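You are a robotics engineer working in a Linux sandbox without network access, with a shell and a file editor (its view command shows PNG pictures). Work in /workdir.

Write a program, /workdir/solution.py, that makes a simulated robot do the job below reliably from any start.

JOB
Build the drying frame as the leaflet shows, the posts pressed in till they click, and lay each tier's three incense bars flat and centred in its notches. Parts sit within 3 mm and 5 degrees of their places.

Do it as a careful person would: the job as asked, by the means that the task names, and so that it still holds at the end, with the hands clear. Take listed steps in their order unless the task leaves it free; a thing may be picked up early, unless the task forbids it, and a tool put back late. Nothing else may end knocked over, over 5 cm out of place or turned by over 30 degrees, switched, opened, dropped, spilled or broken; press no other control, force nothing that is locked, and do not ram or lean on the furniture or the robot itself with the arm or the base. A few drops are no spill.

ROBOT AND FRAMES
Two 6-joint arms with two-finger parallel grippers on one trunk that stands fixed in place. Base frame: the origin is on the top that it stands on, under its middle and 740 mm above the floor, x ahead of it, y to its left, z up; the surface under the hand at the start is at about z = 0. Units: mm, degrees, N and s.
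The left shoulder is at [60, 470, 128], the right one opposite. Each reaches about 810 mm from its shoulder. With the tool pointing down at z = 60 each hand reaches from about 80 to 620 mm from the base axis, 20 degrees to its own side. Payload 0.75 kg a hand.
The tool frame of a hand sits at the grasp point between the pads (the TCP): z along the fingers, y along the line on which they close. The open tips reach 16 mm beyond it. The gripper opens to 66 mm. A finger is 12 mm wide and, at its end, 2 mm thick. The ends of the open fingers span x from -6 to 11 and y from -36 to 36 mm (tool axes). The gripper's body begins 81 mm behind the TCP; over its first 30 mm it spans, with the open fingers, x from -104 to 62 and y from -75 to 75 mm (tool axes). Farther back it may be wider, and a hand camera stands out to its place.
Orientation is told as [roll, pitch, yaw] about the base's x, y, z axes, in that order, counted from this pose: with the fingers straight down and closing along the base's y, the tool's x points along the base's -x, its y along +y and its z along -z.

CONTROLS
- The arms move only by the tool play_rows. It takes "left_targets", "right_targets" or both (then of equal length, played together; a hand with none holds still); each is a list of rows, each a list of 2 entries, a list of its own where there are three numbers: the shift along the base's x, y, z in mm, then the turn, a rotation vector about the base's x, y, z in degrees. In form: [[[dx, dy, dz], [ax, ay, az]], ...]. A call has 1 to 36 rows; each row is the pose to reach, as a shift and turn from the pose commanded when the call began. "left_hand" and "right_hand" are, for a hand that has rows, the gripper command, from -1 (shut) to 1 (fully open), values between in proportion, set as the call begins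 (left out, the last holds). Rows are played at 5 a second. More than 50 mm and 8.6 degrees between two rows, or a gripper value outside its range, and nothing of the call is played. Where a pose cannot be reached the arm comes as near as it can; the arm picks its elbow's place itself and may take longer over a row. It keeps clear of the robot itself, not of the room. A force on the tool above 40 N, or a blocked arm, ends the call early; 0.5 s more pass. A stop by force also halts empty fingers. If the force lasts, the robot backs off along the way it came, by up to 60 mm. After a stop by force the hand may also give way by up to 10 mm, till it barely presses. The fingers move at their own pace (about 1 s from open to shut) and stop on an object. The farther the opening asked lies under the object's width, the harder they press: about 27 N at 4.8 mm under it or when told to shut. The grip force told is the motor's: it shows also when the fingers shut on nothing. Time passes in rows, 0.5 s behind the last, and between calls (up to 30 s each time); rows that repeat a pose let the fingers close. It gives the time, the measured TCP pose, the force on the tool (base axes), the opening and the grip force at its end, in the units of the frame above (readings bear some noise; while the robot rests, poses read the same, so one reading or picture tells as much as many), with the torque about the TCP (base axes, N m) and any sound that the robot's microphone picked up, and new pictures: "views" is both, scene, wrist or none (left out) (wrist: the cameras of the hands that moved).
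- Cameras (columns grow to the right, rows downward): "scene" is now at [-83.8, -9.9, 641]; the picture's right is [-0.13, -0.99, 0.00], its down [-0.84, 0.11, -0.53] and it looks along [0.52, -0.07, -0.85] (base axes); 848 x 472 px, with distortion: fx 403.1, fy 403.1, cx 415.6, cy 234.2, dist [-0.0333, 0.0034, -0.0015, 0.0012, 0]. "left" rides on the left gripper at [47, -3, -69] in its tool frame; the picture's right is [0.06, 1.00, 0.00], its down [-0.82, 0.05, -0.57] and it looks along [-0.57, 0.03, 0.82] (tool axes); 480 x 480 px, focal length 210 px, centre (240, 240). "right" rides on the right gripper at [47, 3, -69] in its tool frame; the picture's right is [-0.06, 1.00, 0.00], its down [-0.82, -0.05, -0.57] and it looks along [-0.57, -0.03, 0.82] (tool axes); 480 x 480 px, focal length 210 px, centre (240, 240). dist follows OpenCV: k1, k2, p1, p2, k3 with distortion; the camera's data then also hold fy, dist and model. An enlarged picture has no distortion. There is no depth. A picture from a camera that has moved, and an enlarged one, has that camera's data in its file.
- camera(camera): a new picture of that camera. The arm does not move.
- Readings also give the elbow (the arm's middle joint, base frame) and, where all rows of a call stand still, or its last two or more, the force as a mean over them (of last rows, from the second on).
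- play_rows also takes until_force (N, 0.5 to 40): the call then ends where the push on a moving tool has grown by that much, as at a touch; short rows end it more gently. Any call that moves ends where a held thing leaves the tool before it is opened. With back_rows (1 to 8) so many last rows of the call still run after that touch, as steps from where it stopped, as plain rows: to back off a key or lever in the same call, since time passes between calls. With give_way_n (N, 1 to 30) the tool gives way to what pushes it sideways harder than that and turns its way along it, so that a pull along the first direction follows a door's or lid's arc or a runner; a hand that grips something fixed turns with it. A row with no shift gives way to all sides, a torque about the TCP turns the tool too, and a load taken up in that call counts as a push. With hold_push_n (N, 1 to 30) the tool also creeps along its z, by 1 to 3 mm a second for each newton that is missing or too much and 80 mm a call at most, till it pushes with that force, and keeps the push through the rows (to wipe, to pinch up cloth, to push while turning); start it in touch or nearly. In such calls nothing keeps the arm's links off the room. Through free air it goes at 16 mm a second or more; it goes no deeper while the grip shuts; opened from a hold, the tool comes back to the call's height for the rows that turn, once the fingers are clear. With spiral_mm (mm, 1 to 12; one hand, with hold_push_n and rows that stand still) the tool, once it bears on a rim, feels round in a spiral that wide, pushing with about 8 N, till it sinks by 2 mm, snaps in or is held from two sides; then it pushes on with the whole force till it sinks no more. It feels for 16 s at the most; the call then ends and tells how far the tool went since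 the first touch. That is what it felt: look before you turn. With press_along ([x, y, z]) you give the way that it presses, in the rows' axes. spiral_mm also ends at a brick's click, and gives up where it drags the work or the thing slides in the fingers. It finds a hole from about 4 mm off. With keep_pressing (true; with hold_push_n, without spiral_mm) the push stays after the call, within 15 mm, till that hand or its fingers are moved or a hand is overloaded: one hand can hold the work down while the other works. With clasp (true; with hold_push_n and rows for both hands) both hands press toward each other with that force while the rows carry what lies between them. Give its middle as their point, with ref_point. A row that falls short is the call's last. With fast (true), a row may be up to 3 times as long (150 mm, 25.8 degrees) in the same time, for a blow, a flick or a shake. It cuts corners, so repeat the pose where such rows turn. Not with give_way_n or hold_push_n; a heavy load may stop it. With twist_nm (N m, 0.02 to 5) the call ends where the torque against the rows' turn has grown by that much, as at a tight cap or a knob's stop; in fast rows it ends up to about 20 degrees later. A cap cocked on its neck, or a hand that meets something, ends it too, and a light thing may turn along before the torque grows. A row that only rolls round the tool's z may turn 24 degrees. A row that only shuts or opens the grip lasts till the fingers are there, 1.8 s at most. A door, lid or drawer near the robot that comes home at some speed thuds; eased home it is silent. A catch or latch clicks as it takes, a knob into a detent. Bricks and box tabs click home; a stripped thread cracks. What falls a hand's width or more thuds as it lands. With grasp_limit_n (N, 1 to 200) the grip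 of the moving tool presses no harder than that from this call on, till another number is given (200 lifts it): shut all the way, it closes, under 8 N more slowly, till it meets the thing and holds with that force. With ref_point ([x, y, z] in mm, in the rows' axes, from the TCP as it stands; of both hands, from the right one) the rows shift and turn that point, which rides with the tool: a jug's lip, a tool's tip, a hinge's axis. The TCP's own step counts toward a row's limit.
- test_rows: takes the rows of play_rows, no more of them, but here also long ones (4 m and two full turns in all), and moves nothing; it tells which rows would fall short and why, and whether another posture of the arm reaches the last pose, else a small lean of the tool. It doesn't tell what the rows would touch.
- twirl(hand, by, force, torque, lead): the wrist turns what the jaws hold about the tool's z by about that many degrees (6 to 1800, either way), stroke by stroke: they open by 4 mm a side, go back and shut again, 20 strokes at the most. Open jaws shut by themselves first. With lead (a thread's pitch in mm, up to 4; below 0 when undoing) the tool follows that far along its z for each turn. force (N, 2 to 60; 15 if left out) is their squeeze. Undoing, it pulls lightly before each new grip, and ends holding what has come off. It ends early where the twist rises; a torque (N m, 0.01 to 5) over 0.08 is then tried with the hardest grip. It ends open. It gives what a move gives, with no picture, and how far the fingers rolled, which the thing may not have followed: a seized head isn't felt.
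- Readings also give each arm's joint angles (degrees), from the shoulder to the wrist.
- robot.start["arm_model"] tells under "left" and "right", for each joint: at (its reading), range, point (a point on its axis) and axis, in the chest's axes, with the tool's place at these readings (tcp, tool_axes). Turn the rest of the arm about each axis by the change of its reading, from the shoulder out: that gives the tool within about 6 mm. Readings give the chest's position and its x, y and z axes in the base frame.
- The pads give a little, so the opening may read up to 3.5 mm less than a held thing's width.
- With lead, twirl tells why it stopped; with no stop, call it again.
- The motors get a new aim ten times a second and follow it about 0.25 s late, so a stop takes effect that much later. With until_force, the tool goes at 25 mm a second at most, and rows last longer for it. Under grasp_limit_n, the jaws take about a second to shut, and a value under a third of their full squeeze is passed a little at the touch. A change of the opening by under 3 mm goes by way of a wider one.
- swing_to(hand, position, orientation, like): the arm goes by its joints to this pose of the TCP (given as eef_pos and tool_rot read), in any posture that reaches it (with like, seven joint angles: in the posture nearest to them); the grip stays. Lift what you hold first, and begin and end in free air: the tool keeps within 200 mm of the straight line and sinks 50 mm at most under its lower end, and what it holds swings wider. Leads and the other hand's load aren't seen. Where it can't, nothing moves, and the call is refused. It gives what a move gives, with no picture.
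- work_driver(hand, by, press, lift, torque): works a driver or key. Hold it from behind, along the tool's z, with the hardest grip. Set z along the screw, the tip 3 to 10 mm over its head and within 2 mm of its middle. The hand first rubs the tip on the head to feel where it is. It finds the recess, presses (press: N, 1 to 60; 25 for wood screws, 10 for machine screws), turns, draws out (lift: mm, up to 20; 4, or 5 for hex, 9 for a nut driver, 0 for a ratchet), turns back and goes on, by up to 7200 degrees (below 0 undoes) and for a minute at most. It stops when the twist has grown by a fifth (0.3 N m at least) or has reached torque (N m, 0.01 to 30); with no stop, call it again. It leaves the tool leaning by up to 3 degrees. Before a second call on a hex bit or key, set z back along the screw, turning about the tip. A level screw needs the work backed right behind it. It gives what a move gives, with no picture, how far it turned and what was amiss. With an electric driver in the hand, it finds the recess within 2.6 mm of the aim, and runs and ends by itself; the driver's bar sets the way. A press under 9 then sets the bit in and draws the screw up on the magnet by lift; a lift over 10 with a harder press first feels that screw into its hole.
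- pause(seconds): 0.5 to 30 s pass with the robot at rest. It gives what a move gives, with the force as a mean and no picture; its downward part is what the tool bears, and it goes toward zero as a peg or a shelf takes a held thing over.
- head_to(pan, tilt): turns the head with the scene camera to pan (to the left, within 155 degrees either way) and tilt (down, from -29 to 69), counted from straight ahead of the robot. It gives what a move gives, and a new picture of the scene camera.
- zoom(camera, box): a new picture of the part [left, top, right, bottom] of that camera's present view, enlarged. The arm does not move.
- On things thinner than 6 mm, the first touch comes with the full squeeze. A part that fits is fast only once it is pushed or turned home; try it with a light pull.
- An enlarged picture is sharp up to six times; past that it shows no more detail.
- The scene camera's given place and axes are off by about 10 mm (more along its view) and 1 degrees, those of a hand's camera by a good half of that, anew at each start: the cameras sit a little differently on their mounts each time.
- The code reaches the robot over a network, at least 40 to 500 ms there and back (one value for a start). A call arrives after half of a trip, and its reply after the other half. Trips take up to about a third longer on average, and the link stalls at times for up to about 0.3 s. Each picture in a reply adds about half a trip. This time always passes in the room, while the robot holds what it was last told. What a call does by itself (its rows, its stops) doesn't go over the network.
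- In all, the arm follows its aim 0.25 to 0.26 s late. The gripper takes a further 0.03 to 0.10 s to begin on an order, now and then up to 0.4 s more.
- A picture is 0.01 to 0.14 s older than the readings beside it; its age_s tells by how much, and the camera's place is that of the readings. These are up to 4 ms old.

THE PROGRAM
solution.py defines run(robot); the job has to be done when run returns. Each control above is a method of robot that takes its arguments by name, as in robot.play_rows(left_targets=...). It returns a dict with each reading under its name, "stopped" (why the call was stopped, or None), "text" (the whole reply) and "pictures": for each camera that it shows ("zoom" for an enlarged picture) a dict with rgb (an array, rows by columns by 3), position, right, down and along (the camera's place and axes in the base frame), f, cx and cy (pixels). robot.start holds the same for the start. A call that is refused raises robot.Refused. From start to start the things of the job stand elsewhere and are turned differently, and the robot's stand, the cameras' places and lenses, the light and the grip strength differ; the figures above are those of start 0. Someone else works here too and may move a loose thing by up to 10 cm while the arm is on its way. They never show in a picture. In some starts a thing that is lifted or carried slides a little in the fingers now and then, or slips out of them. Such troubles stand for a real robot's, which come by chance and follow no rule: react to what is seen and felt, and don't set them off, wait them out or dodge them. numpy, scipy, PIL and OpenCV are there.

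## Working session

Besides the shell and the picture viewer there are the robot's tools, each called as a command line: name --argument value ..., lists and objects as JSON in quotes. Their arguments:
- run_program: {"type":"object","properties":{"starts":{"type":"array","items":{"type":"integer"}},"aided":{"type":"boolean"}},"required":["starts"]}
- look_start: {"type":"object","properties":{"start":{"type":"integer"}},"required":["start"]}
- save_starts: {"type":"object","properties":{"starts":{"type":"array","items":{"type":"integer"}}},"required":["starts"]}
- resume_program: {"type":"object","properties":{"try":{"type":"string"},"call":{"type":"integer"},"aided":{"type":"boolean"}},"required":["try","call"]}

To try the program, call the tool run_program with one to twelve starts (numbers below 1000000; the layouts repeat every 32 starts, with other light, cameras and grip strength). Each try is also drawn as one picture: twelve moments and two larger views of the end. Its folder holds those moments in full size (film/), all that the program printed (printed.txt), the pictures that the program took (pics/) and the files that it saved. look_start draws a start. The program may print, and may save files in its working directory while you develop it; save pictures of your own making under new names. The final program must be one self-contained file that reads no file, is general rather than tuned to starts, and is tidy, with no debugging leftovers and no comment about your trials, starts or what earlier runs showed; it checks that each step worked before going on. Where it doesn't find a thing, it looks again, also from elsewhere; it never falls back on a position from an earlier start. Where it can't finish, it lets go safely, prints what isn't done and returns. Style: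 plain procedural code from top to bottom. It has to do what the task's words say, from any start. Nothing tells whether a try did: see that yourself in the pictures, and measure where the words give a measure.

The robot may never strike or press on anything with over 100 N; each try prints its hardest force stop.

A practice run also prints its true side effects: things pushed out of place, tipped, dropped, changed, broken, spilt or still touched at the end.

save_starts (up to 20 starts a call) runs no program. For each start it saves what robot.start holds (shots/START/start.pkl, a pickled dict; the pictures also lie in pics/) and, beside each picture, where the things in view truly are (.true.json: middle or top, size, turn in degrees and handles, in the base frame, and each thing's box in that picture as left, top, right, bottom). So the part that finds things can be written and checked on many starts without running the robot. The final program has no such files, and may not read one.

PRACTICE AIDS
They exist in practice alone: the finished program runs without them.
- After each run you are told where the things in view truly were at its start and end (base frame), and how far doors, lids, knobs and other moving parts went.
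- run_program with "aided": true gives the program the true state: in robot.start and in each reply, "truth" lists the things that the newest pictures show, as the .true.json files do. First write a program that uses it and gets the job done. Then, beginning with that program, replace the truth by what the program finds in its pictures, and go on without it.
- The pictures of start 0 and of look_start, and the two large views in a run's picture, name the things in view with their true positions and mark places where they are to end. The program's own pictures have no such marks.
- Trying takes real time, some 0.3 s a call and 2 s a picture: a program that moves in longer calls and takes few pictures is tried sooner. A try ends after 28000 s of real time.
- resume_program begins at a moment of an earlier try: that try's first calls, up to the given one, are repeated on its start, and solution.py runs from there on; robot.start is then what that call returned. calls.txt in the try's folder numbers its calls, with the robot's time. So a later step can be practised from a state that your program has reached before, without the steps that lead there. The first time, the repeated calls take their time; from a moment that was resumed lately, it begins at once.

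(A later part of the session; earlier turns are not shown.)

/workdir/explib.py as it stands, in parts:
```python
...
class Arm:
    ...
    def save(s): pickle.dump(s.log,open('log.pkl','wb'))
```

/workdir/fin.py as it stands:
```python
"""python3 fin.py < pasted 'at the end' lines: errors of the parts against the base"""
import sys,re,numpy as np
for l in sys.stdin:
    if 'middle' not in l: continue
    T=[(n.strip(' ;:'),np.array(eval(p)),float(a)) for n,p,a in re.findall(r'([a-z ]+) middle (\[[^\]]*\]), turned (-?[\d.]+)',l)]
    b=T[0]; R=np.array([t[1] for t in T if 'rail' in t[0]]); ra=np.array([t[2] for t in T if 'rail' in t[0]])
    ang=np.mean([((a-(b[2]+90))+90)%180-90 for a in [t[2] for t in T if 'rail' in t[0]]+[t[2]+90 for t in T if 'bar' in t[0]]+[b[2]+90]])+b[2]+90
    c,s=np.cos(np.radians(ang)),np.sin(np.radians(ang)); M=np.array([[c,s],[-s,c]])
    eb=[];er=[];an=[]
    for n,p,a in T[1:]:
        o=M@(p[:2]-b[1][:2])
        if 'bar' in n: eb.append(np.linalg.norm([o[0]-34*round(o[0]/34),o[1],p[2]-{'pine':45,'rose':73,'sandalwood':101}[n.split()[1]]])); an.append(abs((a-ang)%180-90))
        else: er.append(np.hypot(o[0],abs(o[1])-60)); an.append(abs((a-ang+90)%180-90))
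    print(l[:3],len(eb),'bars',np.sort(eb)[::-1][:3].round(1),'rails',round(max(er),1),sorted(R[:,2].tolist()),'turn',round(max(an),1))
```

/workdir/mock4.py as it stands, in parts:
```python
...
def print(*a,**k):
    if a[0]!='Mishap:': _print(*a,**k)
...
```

```bash
cd /workdir && cmp solution.py old/solution_040.py && echo same; ls runs/040_start219; cat runs/040_start*/printed.txt; python3 fin.py <<'E'
193 drying frame base middle [422.0, -43.0, 12.0], turned -80.0 degrees; notched rail middle [431.0, -102.0, 94.0], turned -171.0 degrees; notched rail middle [432.0, -102.0, 66.0], turned 10.0 degrees; fresh pine bar middle [421.0, -43.0, 45.0], turned 99.0 degrees; fresh pine bar middle [388.0, -49.0, 45.0], turned 99.0 degrees; fresh pine bar middle [454.0, -36.0, 45.0], turned -80.0 degrees; notched rail middle [411.0, 16.0, 94.0], turned 10.0 degrees; notched rail middle [412.0, 16.0, 66.0], turned 10.0 degrees; fresh rose bar middle [388.0, -47.0, 73.0], turned 100.0 degrees; fresh rose bar middle [423.0, -43.0, 73.0], turned 100.0 degrees; fresh rose bar middle [456.0, -37.0, 73.0], turned -81.0 degrees; notched rail middle [412.0, 16.0, 38.0], turned 10.0 degrees; notched rail middle [431.0, -101.0, 38.0], turned -170.0 degrees; fresh sandalwood bar middle [455.0, -39.0, 101.0], turned -80.0 degrees; fresh sandalwood bar middle [388.0, -48.0, 101.0], turned 99.0 degrees; fresh sandalwood bar middle [422.0, -42.0, 101.0], turned -80.0 degrees
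197 drying frame base middle [420.0, -53.0, 12.0], turned -86.0 degrees; notched rail middle [424.0, -113.0, 94.0], turned 4.0 degrees; notched rail middle [424.0, -113.0, 66.0], turned -176.0 degrees; fresh pine bar middle [419.0, -52.0, 45.0], turned 94.0 degrees; fresh pine bar middle [386.0, -56.0, 45.0], turned -86.0 degrees; fresh pine bar middle [455.0, -50.0, 45.0], turned 94.0 degrees; notched rail middle [417.0, 7.0, 66.0], turned -176.0 degrees; notched rail middle [424.0, -112.0, 38.0], turned 4.0 degrees; fresh rose bar middle [421.0, -52.0, 73.0], turned 94.0 degrees; fresh rose bar middle [454.0, -51.0, 73.0], turned -86.0 degrees; fresh rose bar middle [387.0, -54.0, 73.0], turned -87.0 degrees; notched rail middle [417.0, 7.0, 94.0], turned 4.0 degrees; notched rail middle [417.0, 8.0, 38.0], turned -176.0 degrees; fresh sandalwood bar middle [386.0, -55.0, 101.0], turned 93.0 degrees; fresh sandalwood bar middle [455.0, -52.0, 101.0], turned 93.0 degrees; fresh sandalwood bar middle [421.0, -54.0, 101.0], turned 94.0 degrees
201 drying frame base middle [423.0, -43.0, 12.0], turned -83.0 degrees; notched rail middle [415.0, 16.0, 94.0], turned 7.0 degrees; notched rail middle [430.0, -102.0, 66.0], turned 7.0 degrees; fresh pine bar middle [456.0, -38.0, 45.0], turned 97.0 degrees; fresh pine bar middle [423.0, -43.0, 45.0], turned 97.0 degrees; fresh pine bar middle [389.0, -46.0, 45.0], turned -83.0 degrees; notched rail middle [415.0, 16.0, 66.0], turned 7.0 degrees; notched rail middle [430.0, -102.0, 94.0], turned -173.0 degrees; fresh rose bar middle [388.0, -46.0, 73.0], turned -83.0 degrees; fresh rose bar middle [422.0, -43.0, 73.0], turned -83.0 degrees; fresh rose bar middle [456.0, -38.0, 73.0], turned -83.0 degrees; notched rail middle [416.0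, 16.0, 38.0], turned 7.0 degrees; notched rail middle [431.0, -102.0, 38.0], turned -173.0 degrees; fresh sandalwood bar middle [457.0, -40.0, 101.0], turned 97.0 degrees; fresh sandalwood bar middle [389.0, -48.0, 101.0], turned 97.0 degrees; fresh sandalwood bar middle [423.0, -42.0, 101.0], turned 97.0 degrees
205 drying frame base middle [431.0, -72.0, 12.0], turned -90.0 degrees; notched rail middle [432.0, -11.0, 94.0], turned 0.0 degrees; notched rail middle [431.0, -11.0, 38.0], turned -180.0 degrees; fresh pine bar middle [398.0, -72.0, 45.0], turned -89.0 degrees; fresh pine bar middle [431.0, -72.0, 45.0], turned 90.0 degrees; fresh pine bar middle [465.0, -72.0, 45.0], turned 90.0 degrees; notched rail middle [432.0, -12.0, 66.0], turned 0.0 degrees; notched rail middle [431.0, -132.0, 66.0], turned -180.0 degrees; fresh rose bar middle [432.0, -71.0, 73.0], turned 90.0 degrees; fresh rose bar middle [398.0, -72.0, 73.0], turned 90.0 degrees; fresh rose bar middle [465.0, -72.0, 73.0], turned -90.0 degrees; notched rail middle [431.0, -132.0, 94.0], turned 180.0 degrees; notched rail middle [432.0, -131.0, 38.0], turned 180.0 degrees; fresh sandalwood bar middle [397.0, -72.0, 101.0], turned -90.0 degrees; fresh sandalwood bar middle [466.0, -72.0, 101.0], turned 90.0 degrees; fresh sandalwood bar middle [432.0, -71.0, 101.0], turned -91.0 degrees
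215 drying frame base middle [421.0, -49.0, 12.0], turned -179.0 degrees; notched rail middle [361.0, -49.0, 94.0], turned 91.0 degrees; notched rail middle [480.0, -48.0, 38.0], turned -89.0 degrees; fresh pine bar middle [420.0, -49.0, 45.0], turned -180.0 degrees; fresh pine bar middle [420.0, -16.0, 45.0], turned 0.0 degrees; fresh pine bar middle [420.0, -82.0, 45.0], turned 0.0 degrees; notched rail middle [361.0, -50.0, 66.0], turned -89.0 degrees; notched rail middle [361.0, -49.0, 38.0], turned 91.0 degrees; fresh rose bar middle [421.0, -49.0, 73.0], turned 1.0 degrees; fresh rose bar middle [421.0, -82.0, 73.0], turned 1.0 degrees; fresh rose bar middle [421.0, -15.0, 73.0], turned -179.0 degrees; notched rail middle [481.0, -49.0, 66.0], turned -89.0 degrees; notched rail middle [481.0, -48.0, 94.0], turned -90.0 degrees; fresh sandalwood bar middle [421.0, -49.0, 101.0], turned -180.0 degrees; fresh sandalwood bar middle [420.0, -15.0, 101.0], turned 0.0 degrees; fresh sandalwood bar middle [421.0, -82.0, 101.0], turned -180.0 degrees
219 drying frame base middle [319.0, 41.0, 12.0], turned -101.0 degrees; notched rail middle [331.0, 100.0, 38.0], turned 169.0 degrees; notched rail middle [308.0, -17.0, 38.0], turned 169.0 degrees; fresh pine bar middle [287.0, 48.0, 45.0], turned 79.0 degrees; fresh pine bar middle [352.0, 34.0, 45.0], turned 79.0 degrees; fresh pine bar middle [320.0, 41.0, 45.0], turned -101.0 degrees; notched rail middle [308.0, -17.0, 66.0], turned 169.0 degrees; notched rail middle [330.0, 100.0, 66.0], turned -10.0 degrees; fresh rose bar middle [319.0, 40.0, 73.0], turned -100.0 degrees; fresh rose bar middle [286.0, 47.0, 73.0], turned 80.0 degrees; fresh rose bar middle [353.0, 35.0, 73.0], turned 80.0 degrees; notched rail middle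 [331.0, 100.0, 94.0], turned 169.0 degrees; notched rail middle [309.0, -17.0, 94.0], turned 169.0 degrees; fresh sandalwood bar middle [285.0, 47.0, 101.0], turned 79.0 degrees; fresh sandalwood bar middle [320.0, 42.0, 101.0], turned -101.0 degrees; fresh sandalwood bar middle [354.0, 35.0, 101.0], turned 79.0 degrees
E
```

```text
same
calls.txt
film
film.png
pics
printed.txt
solution.py
Mishap: the fingers do not get down to the rail
The frame is built and filled.
Mishap: the rail is not where it was
The frame is built and filled.
Mishap: there is no free way to that place
The frame is built and filled.
The frame is built and filled.
Mishap: the yellow does not come over its place
The frame is built and filled.
Mishap: the post has slipped out
The frame is built and filled.
193 9 bars [2.  1.8 1.8] rails 1.6 [38.0, 38.0, 66.0, 66.0, 94.0, 94.0] turn 0.7
197 9 bars [1.7 1.6 1.4] rails 1.5 [38.0, 38.0, 66.0, 66.0, 94.0, 94.0] turn 0.8
201 9 bars [1.7 1.2 1.2] rails 0.9 [38.0, 38.0, 66.0, 66.0, 94.0, 94.0] turn 0.0
205 9 bars [1.4 1.4 1. ] rails 1.4 [38.0, 38.0, 66.0, 66.0, 94.0, 94.0] turn 1.0
215 9 bars [1.7 1.2 1.1] rails 1.1 [38.0, 38.0, 66.0, 66.0, 94.0, 94.0] turn 0.6
219 9 bars [1.6 1.5 1.4] rails 1.5 [38.0, 38.0, 66.0, 66.0, 94.0, 94.0] turn 0.8
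```

View /workdir/runs/040_start219/film.png

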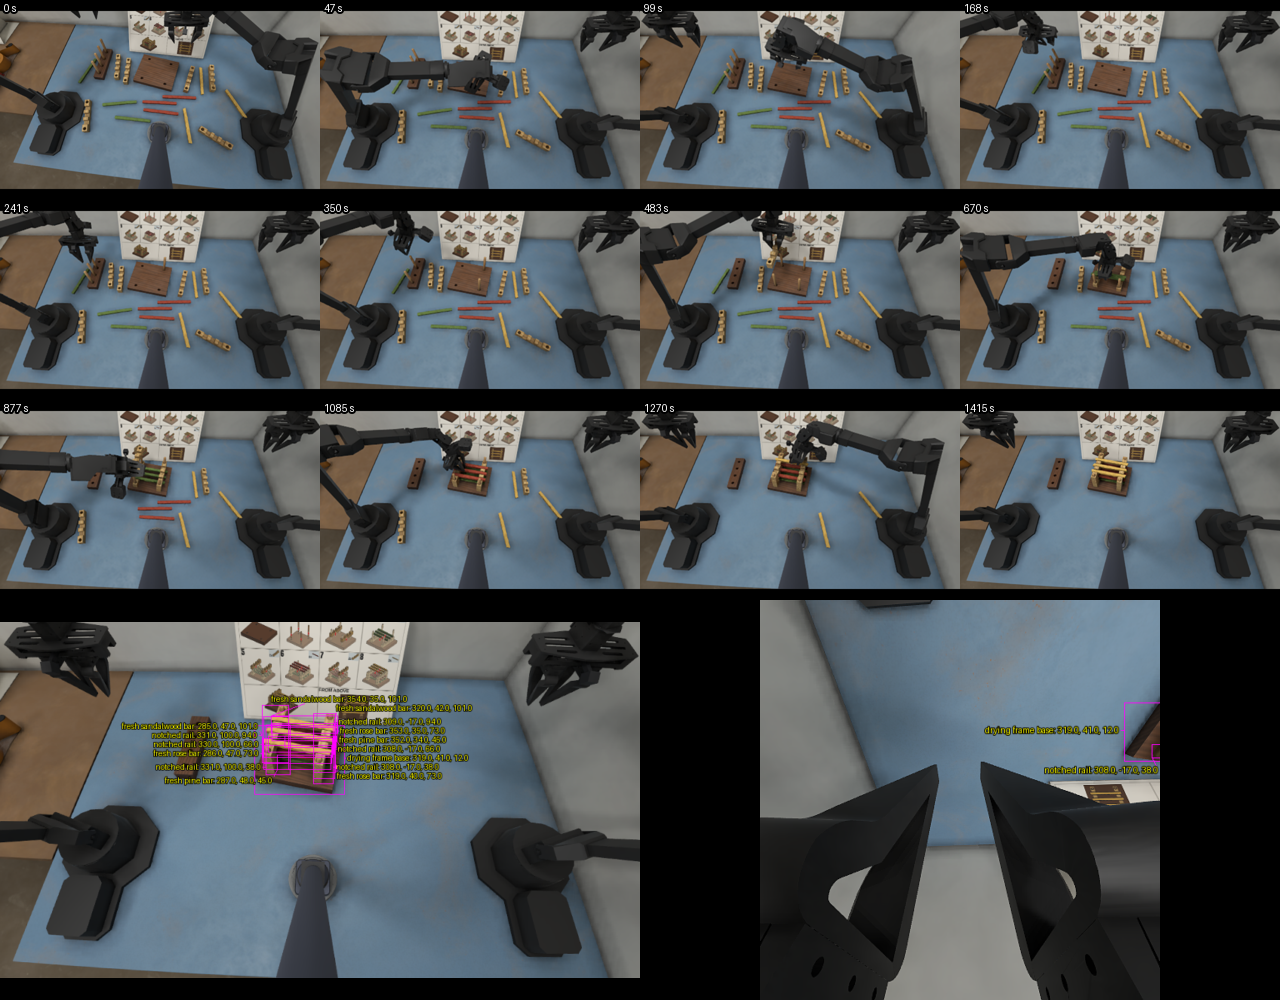

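run_program --starts '[194,199,203,208,212,222]'

```text
start 194: the program ran to its end; ended at 1432 s after 561 calls; force stops 0; side effects: none; picture: runs/041_start194/film.png
truly, at the start (base frame, mm): drying frame base middle [408.0, -14.0, 12.0], turned -91.0 degrees; notched rail middle [596.0, 319.0, 14.0], turned -115.0 degrees; notched rail middle [420.0, -195.0, 14.0], turned 140.0 degrees; fresh pine bar middle [181.0, 264.0, 6.0], turned 93.0 degrees; fresh pine bar middle [241.0, 150.0, 6.0], turned -86.0 degrees; fresh pine bar middle [295.0, 146.0, 6.0], turned -91.0 degrees; notched rail middle [395.0, 149.0, 14.0], turned 6.0 degrees; notched rail middle [456.0, -379.0, 14.0], turned 166.0 degrees; fresh rose bar middle [172.0, 28.0, 6.0], turned -100.0 degrees; fresh rose bar middle [223.0, -60.0, 6.0], turned -91.0 degrees; fresh rose bar middle [270.0, -58.0, 6.0], turned -80.0 degrees; notched rail middle [451.0, 228.0, 14.0], turned 0.0 degrees; notched rail middle [462.0, -304.0, 14.0], turned 2.0 degrees; fresh sandalwood bar middle [21.0, -150.0, 6.0], turned 156.0 degrees; fresh sandalwood bar middle [157.0, -210.0, 6.0], turned -82.0 degrees; fresh sandalwood bar middle [318.0, -271.0, 6.0], turned -98.0 degrees
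truly, at the end (base frame, mm): drying frame base middle [408.0, -14.0, 12.0], turned -91.0 degrees; notched rail middle [409.0, 46.0, 66.0], turned 179.0 degrees; notched rail middle [407.0, -74.0, 94.0], turned -1.0 degrees; fresh pine bar middle [409.0, -14.0, 45.0], turned -91.0 degrees; fresh pine bar middle [374.0, -13.0, 45.0], turned -91.0 degrees; fresh pine bar middle [442.0, -15.0, 45.0], turned -91.0 degrees; notched rail middle [409.0, 46.0, 38.0], turned 179.0 degrees; notched rail middle [407.0, -73.0, 38.0], turned 179.0 degrees; fresh rose bar middle [409.0, -14.0, 73.0], turned -91.0 degrees; fresh rose bar middle [375.0, -12.0, 73.0], turned -91.0 degrees; fresh rose bar middle [444.0, -14.0, 73.0], turned 89.0 degrees; notched rail middle [410.0, 47.0, 94.0], turned 179.0 degrees; notched rail middle [407.0, -74.0, 66.0], turned -1.0 degrees; fresh sandalwood bar middle [374.0, -14.0, 101.0], turned 88.0 degrees; fresh sandalwood bar middle [444.0, -13.0, 101.0], turned 88.0 degrees; fresh sandalwood bar middle [410.0, -14.0, 101.0], turned 89.0 degrees
The frame is built and filled.

start 199: the program ran to its end; ended at 1360 s after 563 calls; force stops 0; side effects: none; picture: runs/041_start199/film.png
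truly, at the start (base frame, mm): drying frame base middle [379.0, -58.0, 12.0], turned -88.0 degrees; notched rail middle [407.0, 415.0, 14.0], turned -63.0 degrees; notched rail middle [360.0, -190.0, 14.0], turned 0.0 degrees; fresh pine bar middle [48.0, 229.0, 6.0], turned 16.0 degrees; fresh pine bar middle [192.0, 212.0, 6.0], turned -90.0 degrees; fresh pine bar middle [245.0, 177.0, 6.0], turned 99.0 degrees; notched rail middle [363.0, 151.0, 14.0], turned 21.0 degrees; notched rail middle [302.0, -331.0, 14.0], turned -91.0 degrees; fresh rose bar middle [103.0, -71.0, 6.0], turned -109.0 degrees; fresh rose bar middle [181.0, -37.0, 6.0], turned -95.0 degrees; fresh rose bar middle [230.0, -71.0, 6.0], turned -85.0 degrees; notched rail middle [269.0, 366.0, 14.0], turned -5.0 degrees; notched rail middle [528.0, -328.0, 14.0], turned -153.0 degrees; fresh sandalwood bar middle [103.0, -267.0, 6.0], turned 51.0 degrees; fresh sandalwood bar middle [194.0, -275.0, 6.0], turned -87.0 degrees; fresh sandalwood bar middle [364.0, -345.0, 6.0], turned 108.0 degrees
truly, at the end (base frame, mm): drying frame base middle [379.0, -57.0, 12.0], turned -88.0 degrees; notched rail middle [378.0, 2.0, 94.0], turned 2.0 degrees; notched rail middle [382.0, -117.0, 94.0], turned 2.0 degrees; fresh pine bar middle [380.0, -58.0, 45.0], turned 92.0 degrees; fresh pine bar middle [346.0, -60.0, 45.0], turned 92.0 degrees; fresh pine bar middle [414.0, -56.0, 45.0], turned -88.0 degrees; notched rail middle [378.0, 2.0, 66.0], turned 2.0 degrees; notched rail middle [382.0, -117.0, 38.0], turned 2.0 degrees; fresh rose bar middle [345.0, -58.0, 73.0], turned -88.0 degrees; fresh rose bar middle [380.0, -57.0, 73.0], turned 92.0 degrees; fresh rose bar middle [414.0,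 -56.0, 73.0], turned -88.0 degrees; notched rail middle [378.0, 2.0, 38.0], turned -178.0 degrees; notched rail middle [381.0, -117.0, 66.0], turned -178.0 degrees; fresh sandalwood bar middle [414.0, -56.0, 101.0], turned -88.0 degrees; fresh sandalwood bar middle [345.0, -60.0, 101.0], turned 92.0 degrees; fresh sandalwood bar middle [379.0, -58.0, 101.0], turned 92.0 degrees
Mishap: the rail is not where it was
The frame is built and filled.

start 203: the program ran to its end; ended at 1354 s after 593 calls; force stops 0; side effects: none; picture: runs/041_start203/film.png
truly, at the start (base frame, mm): drying frame base middle [428.0, -35.0, 12.0], turned -94.0 degrees; notched rail middle [442.0, 110.0, 14.0], turned -2.0 degrees; notched rail middle [442.0, -196.0, 14.0], turned 2.0 degrees; fresh pine bar middle [158.0, 201.0, 6.0], turned -127.0 degrees; fresh pine bar middle [249.0, 155.0, 6.0], turned -85.0 degrees; fresh pine bar middle [287.0, 155.0, 6.0], turned -90.0 degrees; notched rail middle [395.0, 159.0, 14.0], turned -2.0 degrees; notched rail middle [389.0, -251.0, 14.0], turned -2.0 degrees; fresh rose bar middle [173.0, -32.0, 6.0], turned 65.0 degrees; fresh rose bar middle [243.0, -45.0, 6.0], turned -90.0 degrees; fresh rose bar middle [289.0, -86.0, 6.0], turned 80.0 degrees; notched rail middle [522.0, 353.0, 14.0], turned 174.0 degrees; notched rail middle [443.0, -320.0, 14.0], turned 2.0 degrees; fresh sandalwood bar middle [128.0, -224.0, 6.0], turned 57.0 degrees; fresh sandalwood bar middle [396.0, -394.0, 6.0], turned -175.0 degrees; fresh sandalwood bar middle [235.0, -256.0, 6.0], turned 87.0 degrees
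truly, at the end (base frame, mm): drying frame base middle [428.0, -33.0, 12.0], turned -94.0 degrees; notched rail middle [432.0, 26.0, 94.0], turned -4.0 degrees; notched rail middle [424.0, -93.0, 94.0], turned -4.0 degrees; fresh pine bar middle [427.0, -34.0, 45.0], turned 86.0 degrees; fresh pine bar middle [394.0, -33.0, 45.0], turned -94.0 degrees; fresh pine bar middle [461.0, -35.0, 45.0], turned 86.0 degrees; notched rail middle [432.0, 26.0, 66.0], turned 176.0 degrees; notched rail middle [424.0, -93.0, 66.0], turned -4.0 degrees; fresh rose bar middle [394.0, -30.0, 73.0], turned -94.0 degrees; fresh rose bar middle [429.0, -33.0, 73.0], turned -94.0 degrees; fresh rose bar middle [461.0, -36.0, 73.0], turned 86.0 degrees; notched rail middle [431.0, 26.0, 38.0], turned -4.0 degrees; notched rail middle [423.0, -93.0, 38.0], turned 176.0 degrees; fresh sandalwood bar middle [394.0, -30.0, 101.0], turned -94.0 degrees; fresh sandalwood bar middle [428.0, -33.0, 101.0], turned 86.0 degrees; fresh sandalwood bar middle [462.0, -35.0, 101.0], turned -94.0 degrees
Mishap: the rail is not where it was
The frame is built and filled.

start 208: the program ran to its end; ended at 1365 s after 611 calls; force stops 0; side effects: none; picture: runs/041_start208/film.png
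truly, at the start (base frame, mm): drying frame base middle [320.0, -50.0, 12.0], turned -93.0 degrees; notched rail middle [295.0, 87.0, 14.0], turned -1.0 degrees; notched rail middle [307.0, -187.0, 14.0], turned -2.0 degrees; fresh pine bar middle [-16.0, 199.0, 6.0], turned -97.0 degrees; fresh pine bar middle [334.0, 146.0, 6.0], turned -4.0 degrees; fresh pine bar middle [183.0, 292.0, 6.0], turned 97.0 degrees; notched rail middle [303.0, 377.0, 14.0], turned -143.0 degrees; notched rail middle [333.0, -270.0, 14.0], turned -23.0 degrees; fresh rose bar middle [92.0, 82.0, 6.0], turned -98.0 degrees; fresh rose bar middle [-8.0, -155.0, 6.0], turned -35.0 degrees; fresh rose bar middle [156.0, -3.0, 6.0], turned -80.0 degrees; notched rail middle [299.0, 217.0, 14.0], turned 4.0 degrees; notched rail middle [348.0, -398.0, 14.0], turned 153.0 degrees; fresh sandalwood bar middle [96.0, -254.0, 6.0], turned -86.0 degrees; fresh sandalwood bar middle [148.0, -201.0, 6.0], turned -84.0 degrees; fresh sandalwood bar middle [192.0, -185.0, 6.0], turned -88.0 degrees
truly, at the end (base frame, mm): drying frame base middle [320.0, -49.0, 12.0], turned -93.0 degrees; notched rail middle [323.0, 11.0, 94.0], turned 176.0 degrees; notched rail middle [324.0, 11.0, 66.0], turned -3.0 degrees; fresh pine bar middle [287.0, -47.0, 45.0], turned -93.0 degrees; fresh pine bar middle [320.0, -49.0, 45.0], turned -93.0 degrees; fresh pine bar middle [353.0, -51.0, 45.0], turned 87.0 degrees; notched rail middle [324.0, 11.0, 38.0], turned 177.0 degrees; notched rail middle [317.0, -108.0, 38.0], turned -3.0 degrees; fresh rose bar middle [286.0, -47.0, 73.0], turned 87.0 degrees; fresh rose bar middle [354.0, -51.0, 73.0], turned 87.0 degrees; fresh rose bar middle [320.0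, -49.0, 73.0], turned 86.0 degrees; notched rail middle [316.0, -108.0, 94.0], turned -3.0 degrees; notched rail middle [316.0, -108.0, 66.0], turned -3.0 degrees; fresh sandalwood bar middle [353.0, -51.0, 101.0], turned 86.0 degrees; fresh sandalwood bar middle [286.0, -47.0, 101.0], turned -93.0 degrees; fresh sandalwood bar middle [320.0, -48.0, 101.0], turned -94.0 degrees
Mishap: the rail has slipped out
The frame is built and filled.

start 212: the program ran to its end; ended at 1531 s after 619 calls; force stops 0; side effects: none; picture: runs/041_start212/film.png
truly, at the start (base frame, mm): drying frame base middle [409.0, -42.0, 12.0], turned -88.0 degrees; notched rail middle [392.0, 96.0, 14.0], turned 2.0 degrees; notched rail middle [422.0, -186.0, 14.0], turned -178.0 degrees; fresh pine bar middle [135.0, 88.0, 6.0], turned -108.0 degrees; fresh pine bar middle [227.0, 193.0, 6.0], turned -73.0 degrees; fresh pine bar middle [286.0, 143.0, 6.0], turned -90.0 degrees; notched rail middle [430.0, 161.0, 14.0], turned -4.0 degrees; notched rail middle [507.0, -236.0, 14.0], turned 1.0 degrees; fresh rose bar middle [210.0, -58.0, 6.0], turned -91.0 degrees; fresh rose bar middle [251.0, -19.0, 6.0], turned -88.0 degrees; fresh rose bar middle [293.0, -43.0, 6.0], turned -92.0 degrees; notched rail middle [451.0, 391.0, 14.0], turned -32.0 degrees; notched rail middle [458.0, -329.0, 14.0], turned 18.0 degrees; fresh sandalwood bar middle [62.0, -185.0, 6.0], turned -174.0 degrees; fresh sandalwood bar middle [328.0, -324.0, 6.0], turned -97.0 degrees; fresh sandalwood bar middle [245.0, -256.0, 6.0], turned -116.0 degrees
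truly, at the end (base frame, mm): drying frame base middle [409.0, -39.0, 12.0], turned -88.0 degrees; notched rail middle [407.0, 20.0, 94.0], turned -178.0 degrees; notched rail middle [411.0, -98.0, 66.0], turned -178.0 degrees; fresh pine bar middle [408.0, -38.0, 45.0], turned -88.0 degrees; fresh pine bar middle [375.0, -41.0, 45.0], turned 93.0 degrees; fresh pine bar middle [443.0, -37.0, 45.0], turned -88.0 degrees; notched rail middle [407.0, 21.0, 66.0], turned 2.0 degrees; notched rail middle [411.0, -98.0, 94.0], turned 2.0 degrees; fresh rose bar middle [408.0, -39.0, 73.0], turned -88.0 degrees; fresh rose bar middle [374.0, -40.0, 73.0], turned 92.0 degrees; fresh rose bar middle [444.0, -37.0, 73.0], turned -88.0 degrees; notched rail middle [407.0, 20.0, 38.0], turned 2.0 degrees; notched rail middle [411.0, -98.0, 38.0], turned -178.0 degrees; fresh sandalwood bar middle [376.0, -40.0, 101.0], turned 92.0 degrees; fresh sandalwood bar middle [442.0, -37.0, 101.0], turned -88.0 degrees; fresh sandalwood bar middle [408.0, -40.0, 101.0], turned 92.0 degrees
Mishap: the green does not go in
The frame is built and filled.

start 222: the program ran to its end; ended at 1341 s after 587 calls; force stops 0; side effects: none; picture: runs/041_start222/film.png
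truly, at the start (base frame, mm): drying frame base middle [319.0, -54.0, 12.0], turned -84.0 degrees; notched rail middle [315.0, 103.0, 14.0], turned 175.0 degrees; notched rail middle [310.0, -195.0, 14.0], turned -4.0 degrees; fresh pine bar middle [23.0, 265.0, 6.0], turned -100.0 degrees; fresh pine bar middle [94.0, 198.0, 6.0], turned -86.0 degrees; fresh pine bar middle [167.0, 136.0, 6.0], turned -101.0 degrees; notched rail middle [285.0, 165.0, 14.0], turned -2.0 degrees; notched rail middle [324.0, -292.0, 14.0], turned 4.0 degrees; fresh rose bar middle [95.0, -61.0, 6.0], turned -95.0 degrees; fresh rose bar middle [140.0, -68.0, 6.0], turned -93.0 degrees; fresh rose bar middle [189.0, -80.0, 6.0], turned -92.0 degrees; notched rail middle [312.0, 208.0, 14.0], turned 3.0 degrees; notched rail middle [345.0, -411.0, 14.0], turned 175.0 degrees; fresh sandalwood bar middle [-3.0, -286.0, 6.0], turned 97.0 degrees; fresh sandalwood bar middle [124.0, -272.0, 6.0], turned -104.0 degrees; fresh sandalwood bar middle [196.0, -320.0, 6.0], turned 95.0 degrees
truly, at the end (base frame, mm): drying frame base middle [318.0, -52.0, 12.0], turned -85.0 degrees; notched rail middle [313.0, 8.0, 38.0], turned 5.0 degrees; notched rail middle [312.0, 8.0, 66.0], turned -174.0 degrees; fresh pine bar middle [353.0, -49.0, 45.0], turned 96.0 degrees; fresh pine bar middle [286.0, -56.0, 45.0], turned -85.0 degrees; fresh pine bar middle [320.0, -53.0, 45.0], turned -85.0 degrees; notched rail middle [324.0, -111.0, 94.0], turned 5.0 degrees; notched rail middle [324.0, -112.0, 38.0], turned -175.0 degrees; fresh rose bar middle [284.0, -54.0, 73.0], turned 95.0 degrees; fresh rose bar middle [318.0, -51.0, 73.0], turned -84.0 degrees; fresh rose bar middle [352.0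, -47.0, 73.0], turned -85.0 degrees; notched rail middle [313.0, 8.0, 94.0], turned -174.0 degrees; notched rail middle [324.0, -111.0, 66.0], turned -175.0 degrees; fresh sandalwood bar middle [352.0, -49.0, 101.0], turned -85.0 degrees; fresh sandalwood bar middle [285.0, -54.0, 101.0], turned -85.0 degrees; fresh sandalwood bar middle [320.0, -52.0, 101.0], turned 96.0 degrees
Mishap: the rail has slipped out
The frame is built and filled.
```

```bash
cd /workdir && cmp solution.py old/solution_040.py && echo same; python3 fin.py <<'E'
194 drying frame base middle [408.0, -14.0, 12.0], turned -91.0 degrees; notched rail middle [409.0, 46.0, 66.0], turned 179.0 degrees; notched rail middle [407.0, -74.0, 94.0], turned -1.0 degrees; fresh pine bar middle [409.0, -14.0, 45.0], turned -91.0 degrees; fresh pine bar middle [374.0, -13.0, 45.0], turned -91.0 degrees; fresh pine bar middle [442.0, -15.0, 45.0], turned -91.0 degrees; notched rail middle [409.0, 46.0, 38.0], turned 179.0 degrees; notched rail middle [407.0, -73.0, 38.0], turned 179.0 degrees; fresh rose bar middle [409.0, -14.0, 73.0], turned -91.0 degrees; fresh rose bar middle [375.0, -12.0, 73.0], turned -91.0 degrees; fresh rose bar middle [444.0, -14.0, 73.0], turned 89.0 degrees; notched rail middle [410.0, 47.0, 94.0], turned 179.0 degrees; notched rail middle [407.0, -74.0, 66.0], turned -1.0 degrees; fresh sandalwood bar middle [374.0, -14.0, 101.0], turned 88.0 degrees; fresh sandalwood bar middle [444.0, -13.0, 101.0], turned 88.0 degrees; fresh sandalwood bar middle [410.0, -14.0, 101.0], turned 89.0 degrees
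199 drying frame base middle [379.0, -57.0, 12.0], turned -88.0 degrees; notched rail middle [378.0, 2.0, 94.0], turned 2.0 degrees; notched rail middle [382.0, -117.0, 94.0], turned 2.0 degrees; fresh pine bar middle [380.0, -58.0, 45.0], turned 92.0 degrees; fresh pine bar middle [346.0, -60.0, 45.0], turned 92.0 degrees; fresh pine bar middle [414.0, -56.0, 45.0], turned -88.0 degrees; notched rail middle [378.0, 2.0, 66.0], turned 2.0 degrees; notched rail middle [382.0, -117.0, 38.0], turned 2.0 degrees; fresh rose bar middle [345.0, -58.0, 73.0], turned -88.0 degrees; fresh rose bar middle [380.0, -57.0, 73.0], turned 92.0 degrees; fresh rose bar middle [414.0, -56.0, 73.0], turned -88.0 degrees; notched rail middle [378.0, 2.0, 38.0], turned -178.0 degrees; notched rail middle [381.0, -117.0, 66.0], turned -178.0 degrees; fresh sandalwood bar middle [414.0, -56.0, 101.0], turned -88.0 degrees; fresh sandalwood bar middle [345.0, -60.0, 101.0], turned 92.0 degrees; fresh sandalwood bar middle [379.0, -58.0, 101.0], turned 92.0 degrees
203 drying frame base middle [428.0, -33.0, 12.0], turned -94.0 degrees; notched rail middle [432.0, 26.0, 94.0], turned -4.0 degrees; notched rail middle [424.0, -93.0, 94.0], turned -4.0 degrees; fresh pine bar middle [427.0, -34.0, 45.0], turned 86.0 degrees; fresh pine bar middle [394.0, -33.0, 45.0], turned -94.0 degrees; fresh pine bar middle [461.0, -35.0, 45.0], turned 86.0 degrees; notched rail middle [432.0, 26.0, 66.0], turned 176.0 degrees; notched rail middle [424.0, -93.0, 66.0], turned -4.0 degrees; fresh rose bar middle [394.0, -30.0, 73.0], turned -94.0 degrees; fresh rose bar middle [429.0, -33.0, 73.0], turned -94.0 degrees; fresh rose bar middle [461.0, -36.0, 73.0], turned 86.0 degrees; notched rail middle [431.0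, 26.0, 38.0], turned -4.0 degrees; notched rail middle [423.0, -93.0, 38.0], turned 176.0 degrees; fresh sandalwood bar middle [394.0, -30.0, 101.0], turned -94.0 degrees; fresh sandalwood bar middle [428.0, -33.0, 101.0], turned 86.0 degrees; fresh sandalwood bar middle [462.0, -35.0, 101.0], turned -94.0 degrees
208 drying frame base middle [320.0, -49.0, 12.0], turned -93.0 degrees; notched rail middle [323.0, 11.0, 94.0], turned 176.0 degrees; notched rail middle [324.0, 11.0, 66.0], turned -3.0 degrees; fresh pine bar middle [287.0, -47.0, 45.0], turned -93.0 degrees; fresh pine bar middle [320.0, -49.0, 45.0], turned -93.0 degrees; fresh pine bar middle [353.0, -51.0, 45.0], turned 87.0 degrees; notched rail middle [324.0, 11.0, 38.0], turned 177.0 degrees; notched rail middle [317.0, -108.0, 38.0], turned -3.0 degrees; fresh rose bar middle [286.0, -47.0, 73.0], turned 87.0 degrees; fresh rose bar middle [354.0, -51.0, 73.0], turned 87.0 degrees; fresh rose bar middle [320.0, -49.0, 73.0], turned 86.0 degrees; notched rail middle [316.0, -108.0, 94.0], turned -3.0 degrees; notched rail middle [316.0, -108.0, 66.0], turned -3.0 degrees; fresh sandalwood bar middle [353.0, -51.0, 101.0], turned 86.0 degrees; fresh sandalwood bar middle [286.0, -47.0, 101.0], turned -93.0 degrees; fresh sandalwood bar middle [320.0, -48.0, 101.0], turned -94.0 degrees
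212 drying frame base middle [409.0, -39.0, 12.0], turned -88.0 degrees; notched rail middle [407.0, 20.0, 94.0], turned -178.0 degrees; notched rail middle [411.0, -98.0, 66.0], turned -178.0 degrees; fresh pine bar middle [408.0, -38.0, 45.0], turned -88.0 degrees; fresh pine bar middle [375.0, -41.0, 45.0], turned 93.0 degrees; fresh pine bar middle [443.0, -37.0, 45.0], turned -88.0 degrees; notched rail middle [407.0, 21.0, 66.0], turned 2.0 degrees; notched rail middle [411.0, -98.0, 94.0], turned 2.0 degrees; fresh rose bar middle [408.0, -39.0, 73.0], turned -88.0 degrees; fresh rose bar middle [374.0, -40.0, 73.0], turned 92.0 degrees; fresh rose bar middle [444.0, -37.0, 73.0], turned -88.0 degrees; notched rail middle [407.0, 20.0, 38.0], turned 2.0 degrees; notched rail middle [411.0, -98.0, 38.0], turned -178.0 degrees; fresh sandalwood bar middle [376.0, -40.0, 101.0], turned 92.0 degrees; fresh sandalwood bar middle [442.0, -37.0, 101.0], turned -88.0 degrees; fresh sandalwood bar middle [408.0, -40.0, 101.0], turned 92.0 degrees
222 drying frame base middle [318.0, -52.0, 12.0], turned -85.0 degrees; notched rail middle [313.0, 8.0, 38.0], turned 5.0 degrees; notched rail middle [312.0, 8.0, 66.0], turned -174.0 degrees; fresh pine bar middle [353.0, -49.0, 45.0], turned 96.0 degrees; fresh pine bar middle [286.0, -56.0, 45.0], turned -85.0 degrees; fresh pine bar middle [320.0, -53.0, 45.0], turned -85.0 degrees; notched rail middle [324.0, -111.0, 94.0], turned 5.0 degrees; notched rail middle [324.0, -112.0, 38.0], turned -175.0 degrees; fresh rose bar middle [284.0, -54.0, 73.0], turned 95.0 degrees; fresh rose bar middle [318.0, -51.0, 73.0], turned -84.0 degrees; fresh rose bar middle [352.0, -47.0, 73.0], turned -85.0 degrees; notched rail middle [313.0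, 8.0, 94.0], turned -174.0 degrees; notched rail middle [324.0, -111.0, 66.0], turned -175.0 degrees; fresh sandalwood bar middle [352.0, -49.0, 101.0], turned -85.0 degrees; fresh sandalwood bar middle [285.0, -54.0, 101.0], turned -85.0 degrees; fresh sandalwood bar middle [320.0, -52.0, 101.0], turned 96.0 degrees
E
head -30 runs/041_start212/calls.txt | cut -c1-220; grep -ci click runs/04[01]_start*/calls.txt; ls runs/041_start212/film; cat v.py; grep -n -i "click" solution.py
```

```text
same
194 9 bars [2.6 2.1 2. ] rails 1.3 [38.0, 38.0, 66.0, 66.0, 94.0, 94.0] turn 0.9
199 9 bars [2.1 1.8 1.4] rails 1.5 [38.0, 38.0, 66.0, 66.0, 94.0, 94.0] turn 0.0
203 9 bars [2.4 1.4 1.1] rails 1.5 [38.0, 38.0, 66.0, 66.0, 94.0, 94.0] turn 0.0
208 9 bars [1.  0.9 0.9] rails 1.1 [38.0, 38.0, 66.0, 66.0, 94.0, 94.0] turn 0.8
212 9 bars [1.4 1.4 1.3] rails 1.0 [38.0, 38.0, 66.0, 66.0, 94.0, 94.0] turn 0.9
222 9 bars [2.2 2.  2. ] rails 0.9 [38.0, 38.0, 66.0, 66.0, 94.0, 94.0] turn 0.7
1 4.2 s play_rows
2 8.2 s play_rows
3 9.6 s head_to
4 10.1 s zoom
5 12.3 s zoom
6 13.0 s zoom
7 13.5 s zoom
8 23.5 s play_rows
9 24.5 s play_rows
10 25.5 s play_rows
11 30.6 s play_rows
12 32.2 s play_rows
13 33.2 s play_rows
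14 38.3 s play_rows
15 39.7 s play_rows
16 40.6 s play_rows
17 47.9 s play_rows
18 49.3 s play_rows
19 50.3 s play_rows
20 55.0 s play_rows
21 56.4 s play_rows
22 57.4 s play_rows
23 64.6 s play_rows
24 66.0 s play_rows
25 67.0 s play_rows
26 70.7 s play_rows
27 72.1 s play_rows
28 73.1 s play_rows
29 81.8 s play_rows
30 83.8 s play_rows
runs/040_start193/calls.txt:0
runs/040_start197/calls.txt:0
runs/040_start201/calls.txt:0
runs/040_start205/calls.txt:0
runs/040_start215/calls.txt:0
runs/040_start219/calls.txt:0
runs/041_start194/calls.txt:0
runs/041_start199/calls.txt:0
runs/041_start203/calls.txt:0
runs/041_start208/calls.txt:0
runs/041_start212/calls.txt:0
runs/041_start222/calls.txt:0
00_0s.png
01_48s.png
02_98s.png
03_169s.png
04_248s.png
05_361s.png
06_505s.png
07_699s.png
08_914s.png
09_1137s.png
10_1332s.png
11_1531s.png
import sys,glob
from PIL import Image
cols=int(sys.argv[1]); H=int(sys.argv[2]); fs=[f for a in sys.argv[3:] for f in sorted(glob.glob('/workdir/runs/'+a))]
ims=[Image.open(f).convert('RGB') for f in fs]; ims=[i.resize((i.size[0]*H//i.size[1],H),Image.LANCZOS) for i in ims]
rows=[ims[i:i+cols] for i in range(0,len(ims),cols)]
S=Image.new('RGB',(max(sum(i.size[0] for i in r) for r in rows),H*len(rows)))
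for y,r in enumerate(rows):
    x=0
    for i in r: S.paste(i,(x,y*H)); x+=i.size[0]
S.save('/workdir/tmp/a.png'); print([f.split('/')[-1] for f in fs],S.size)
1428:    """The turns of a part that make no difference. The ends of a post look alike, but only its foot clicks."""
1766:    """Presses the held post into its hole, ever harder, till it clicks."""
1816:            raise Trouble("the post does not click with this end down")
```

```bash
cd /workdir && sed -n 1760,1835p solution.py; grep -n "snapped" solution.py; python3 - <<'E'
import glob
from PIL import Image, ImageDraw
fs=[sorted(glob.glob(d+'/film/*.png'))[-1] for d in sorted(glob.glob('runs/04[01]_start*'))]
S=Image.new('RGB',(4*480,3*400))
for k,f in enumerate(fs):
    im=Image.open(f).convert('RGB'); w,h=im.size
    c=im.crop((int(w*.22),0,int(w*.22)+int(h*.7*1.2),int(h*.7))).resize((480,400),Image.LANCZOS)
    ImageDraw.Draw(c).text((5,385),f.split('/')[1],fill='yellow')
    S.paste(c,(k%4*480,k//4*400))
S.save('tmp/ends.png'); print(im.size)
E
```

```text
        if height_over(arm, goal) > height and arm.load.kind not in TIERS:
            push_down(arm, shift(z=height_over(arm, goal)) @ goal, force, sway)
    return height_over(arm, goal) <= height


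def press_home(arm, goal):
    """Presses the held post into its hole, ever harder, till it clicks."""
    for force in (3, 5, 7, 10, 13, 16):
        if not world.snapped:
            push_down(arm, goal, force, 3 * (force > 7))
    push_down(arm, tool(arm), 0)
    return world.snapped


def line_up(arm, slot, height):
    """Brings the held part to that height over its slot. Returns the tool pose for the slot itself."""
    for _ in range(5):
        goal = aim(arm, slot)
        above = shift(z=height) @ goal
        far = miss_of(arm, above, ends_of(arm))
        if far > 14 or room_at(arm, joints_for(arm, above), opening(arm), obstacles(arm))[0] < 0:
            go_to(arm, shift(z=8) @ above)
        else:
            settle(arm, above, ends_of(arm), 1.2)
        if far < 3:
            break
    if far > 6:
        raise Trouble(f"the {arm.load.kind} does not come over its place")
    return goal


def put_in(arm, goal, entry):
    """Lowers the held part into its place. Tells whether it got home."""
    world.snapped = False
    go_straight(arm, shift(z=entry - 9) @ goal, 5, free=False)
    if not work_down(arm, goal, entry - 5.5):
        return False
    if height_over(arm, goal) > 0:
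        go_straight(arm, shift(z=-1) @ goal, 10, free=False)
    return press_home(arm, goal) if arm.load.kind == "post" else work_down(arm, goal, 3.5)


def place(arm, slot):
    thing = arm.load
    entry = entry_height(thing.kind, slot)
    go_to(arm, shift(z=entry + 15) @ world.base.pose @ slot @ inv(arm.in_hand))
    for _ in range(3):
        goal = line_up(arm, slot, entry + 7)
        if put_in(arm, goal, entry):
            let_go(arm)
            thing.slot, thing.pose, world.corrections = slot, world.base.pose @ slot, 0
            return
        seated = height_over(arm, goal) < 3
        go_straight(arm, shift(z=entry + 15) @ goal, 8, free=False)
        if seated and thing.kind == "post" and not thing.foot_known:
            arm.in_hand, thing.foot_known = arm.in_hand @ turn("z", 180), True
            raise Trouble("the post does not click with this end down")
    raise Trouble(f"the {thing.kind} does not go in")


def lay_down(arm, spot):
    """Sets the held part down. One that is set down tilted tips over as the fingers draw back, and is sought anew."""
    thing, goal = arm.load, spot @ inv(arm.in_hand)
    go_to(arm, shift(z=25) @ goal)
    go_straight(arm, shift(z=-1.5) @ goal, 6, free=False)
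    tipping = roll_of(thing.kind, DOWN @ arm.in_hand) != 0 or abs(spot[2, 0]) > 0.2
    let_go(arm)
    thing.pose = laid_flat(thing.kind, spot)
    if tipping:
        world.sure = False
        forget(thing)
        go_straight(arm, shift(z=4) @ tool(arm) @ shift(z=-30), 5, free=False)


def put_aside(arm):
    """Sets the held part down on a free spot of the table, as flat as the grip allows."""
200:        world.snapped |= "snap" in str(world.reading.get("heard"))
1768:        if not world.snapped:
1771:    return world.snapped
1793:    world.snapped = False
1953:    world.snapped, world.upset, world.corrections = False, False, 0
(640, 400)
```

View /workdir/tmp/ends.png

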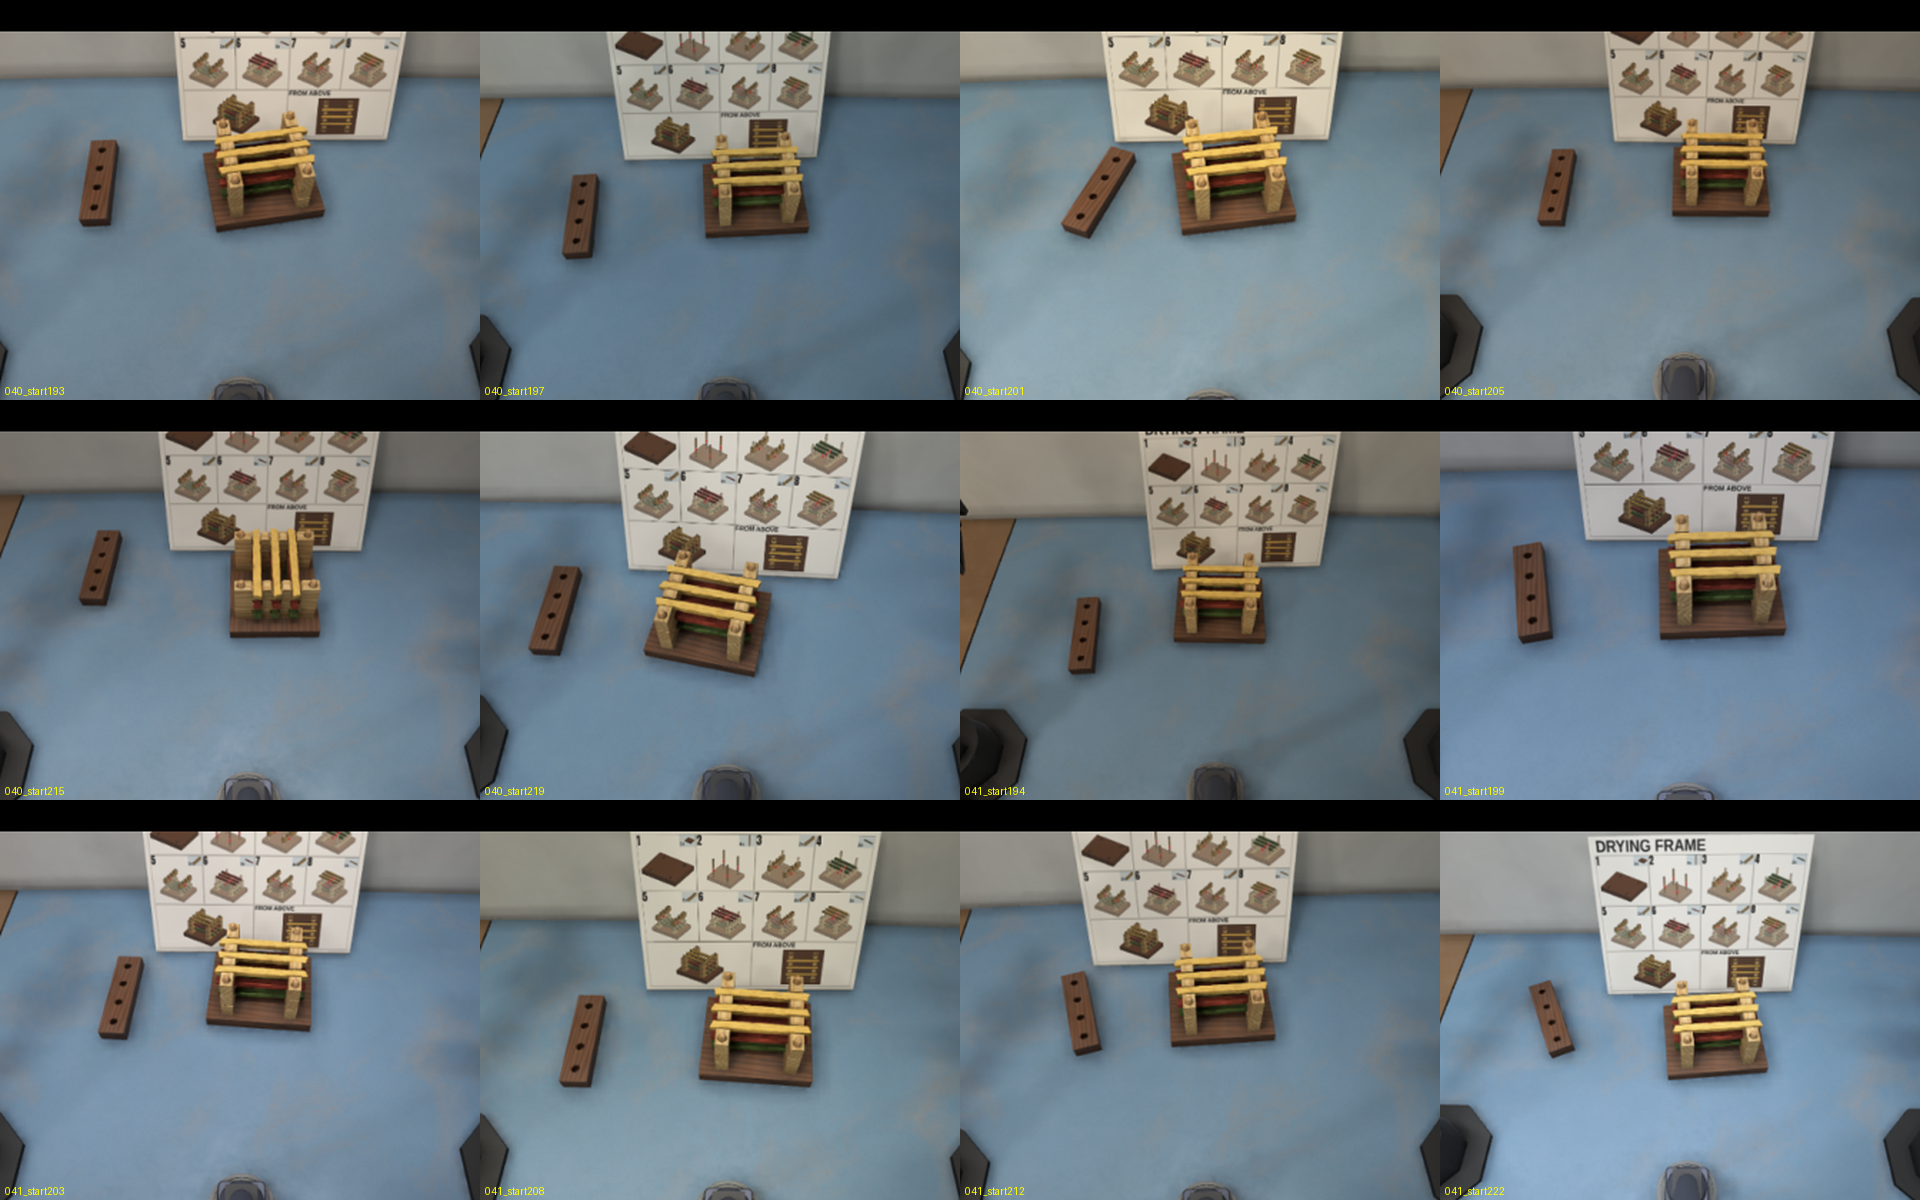

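```bash
cd /workdir && python3 - <<'E'
import glob
from PIL import Image, ImageDraw
S=Image.new('RGB',(6*320,4*280))
for k,d in enumerate(sorted(glob.glob('runs/04[01]_start*'))):
  fs=sorted(glob.glob(d+'/film/*.png'))
  for j,f in enumerate((fs[2],fs[-1])):
    im=Image.open(f).convert('RGB'); w,h=im.size
    c=im.crop((130,40,130+200,40+175)).resize((320,280),Image.LANCZOS)
    ImageDraw.Draw(c).text((5,265),f.split('/')[1]+' '+f.split('/')[-1],fill='yellow')
    S.paste(c,(k%6*320,(k//6*2+j)*280))
S.save('tmp/holders.png')
E
```

```text
(no output)
```

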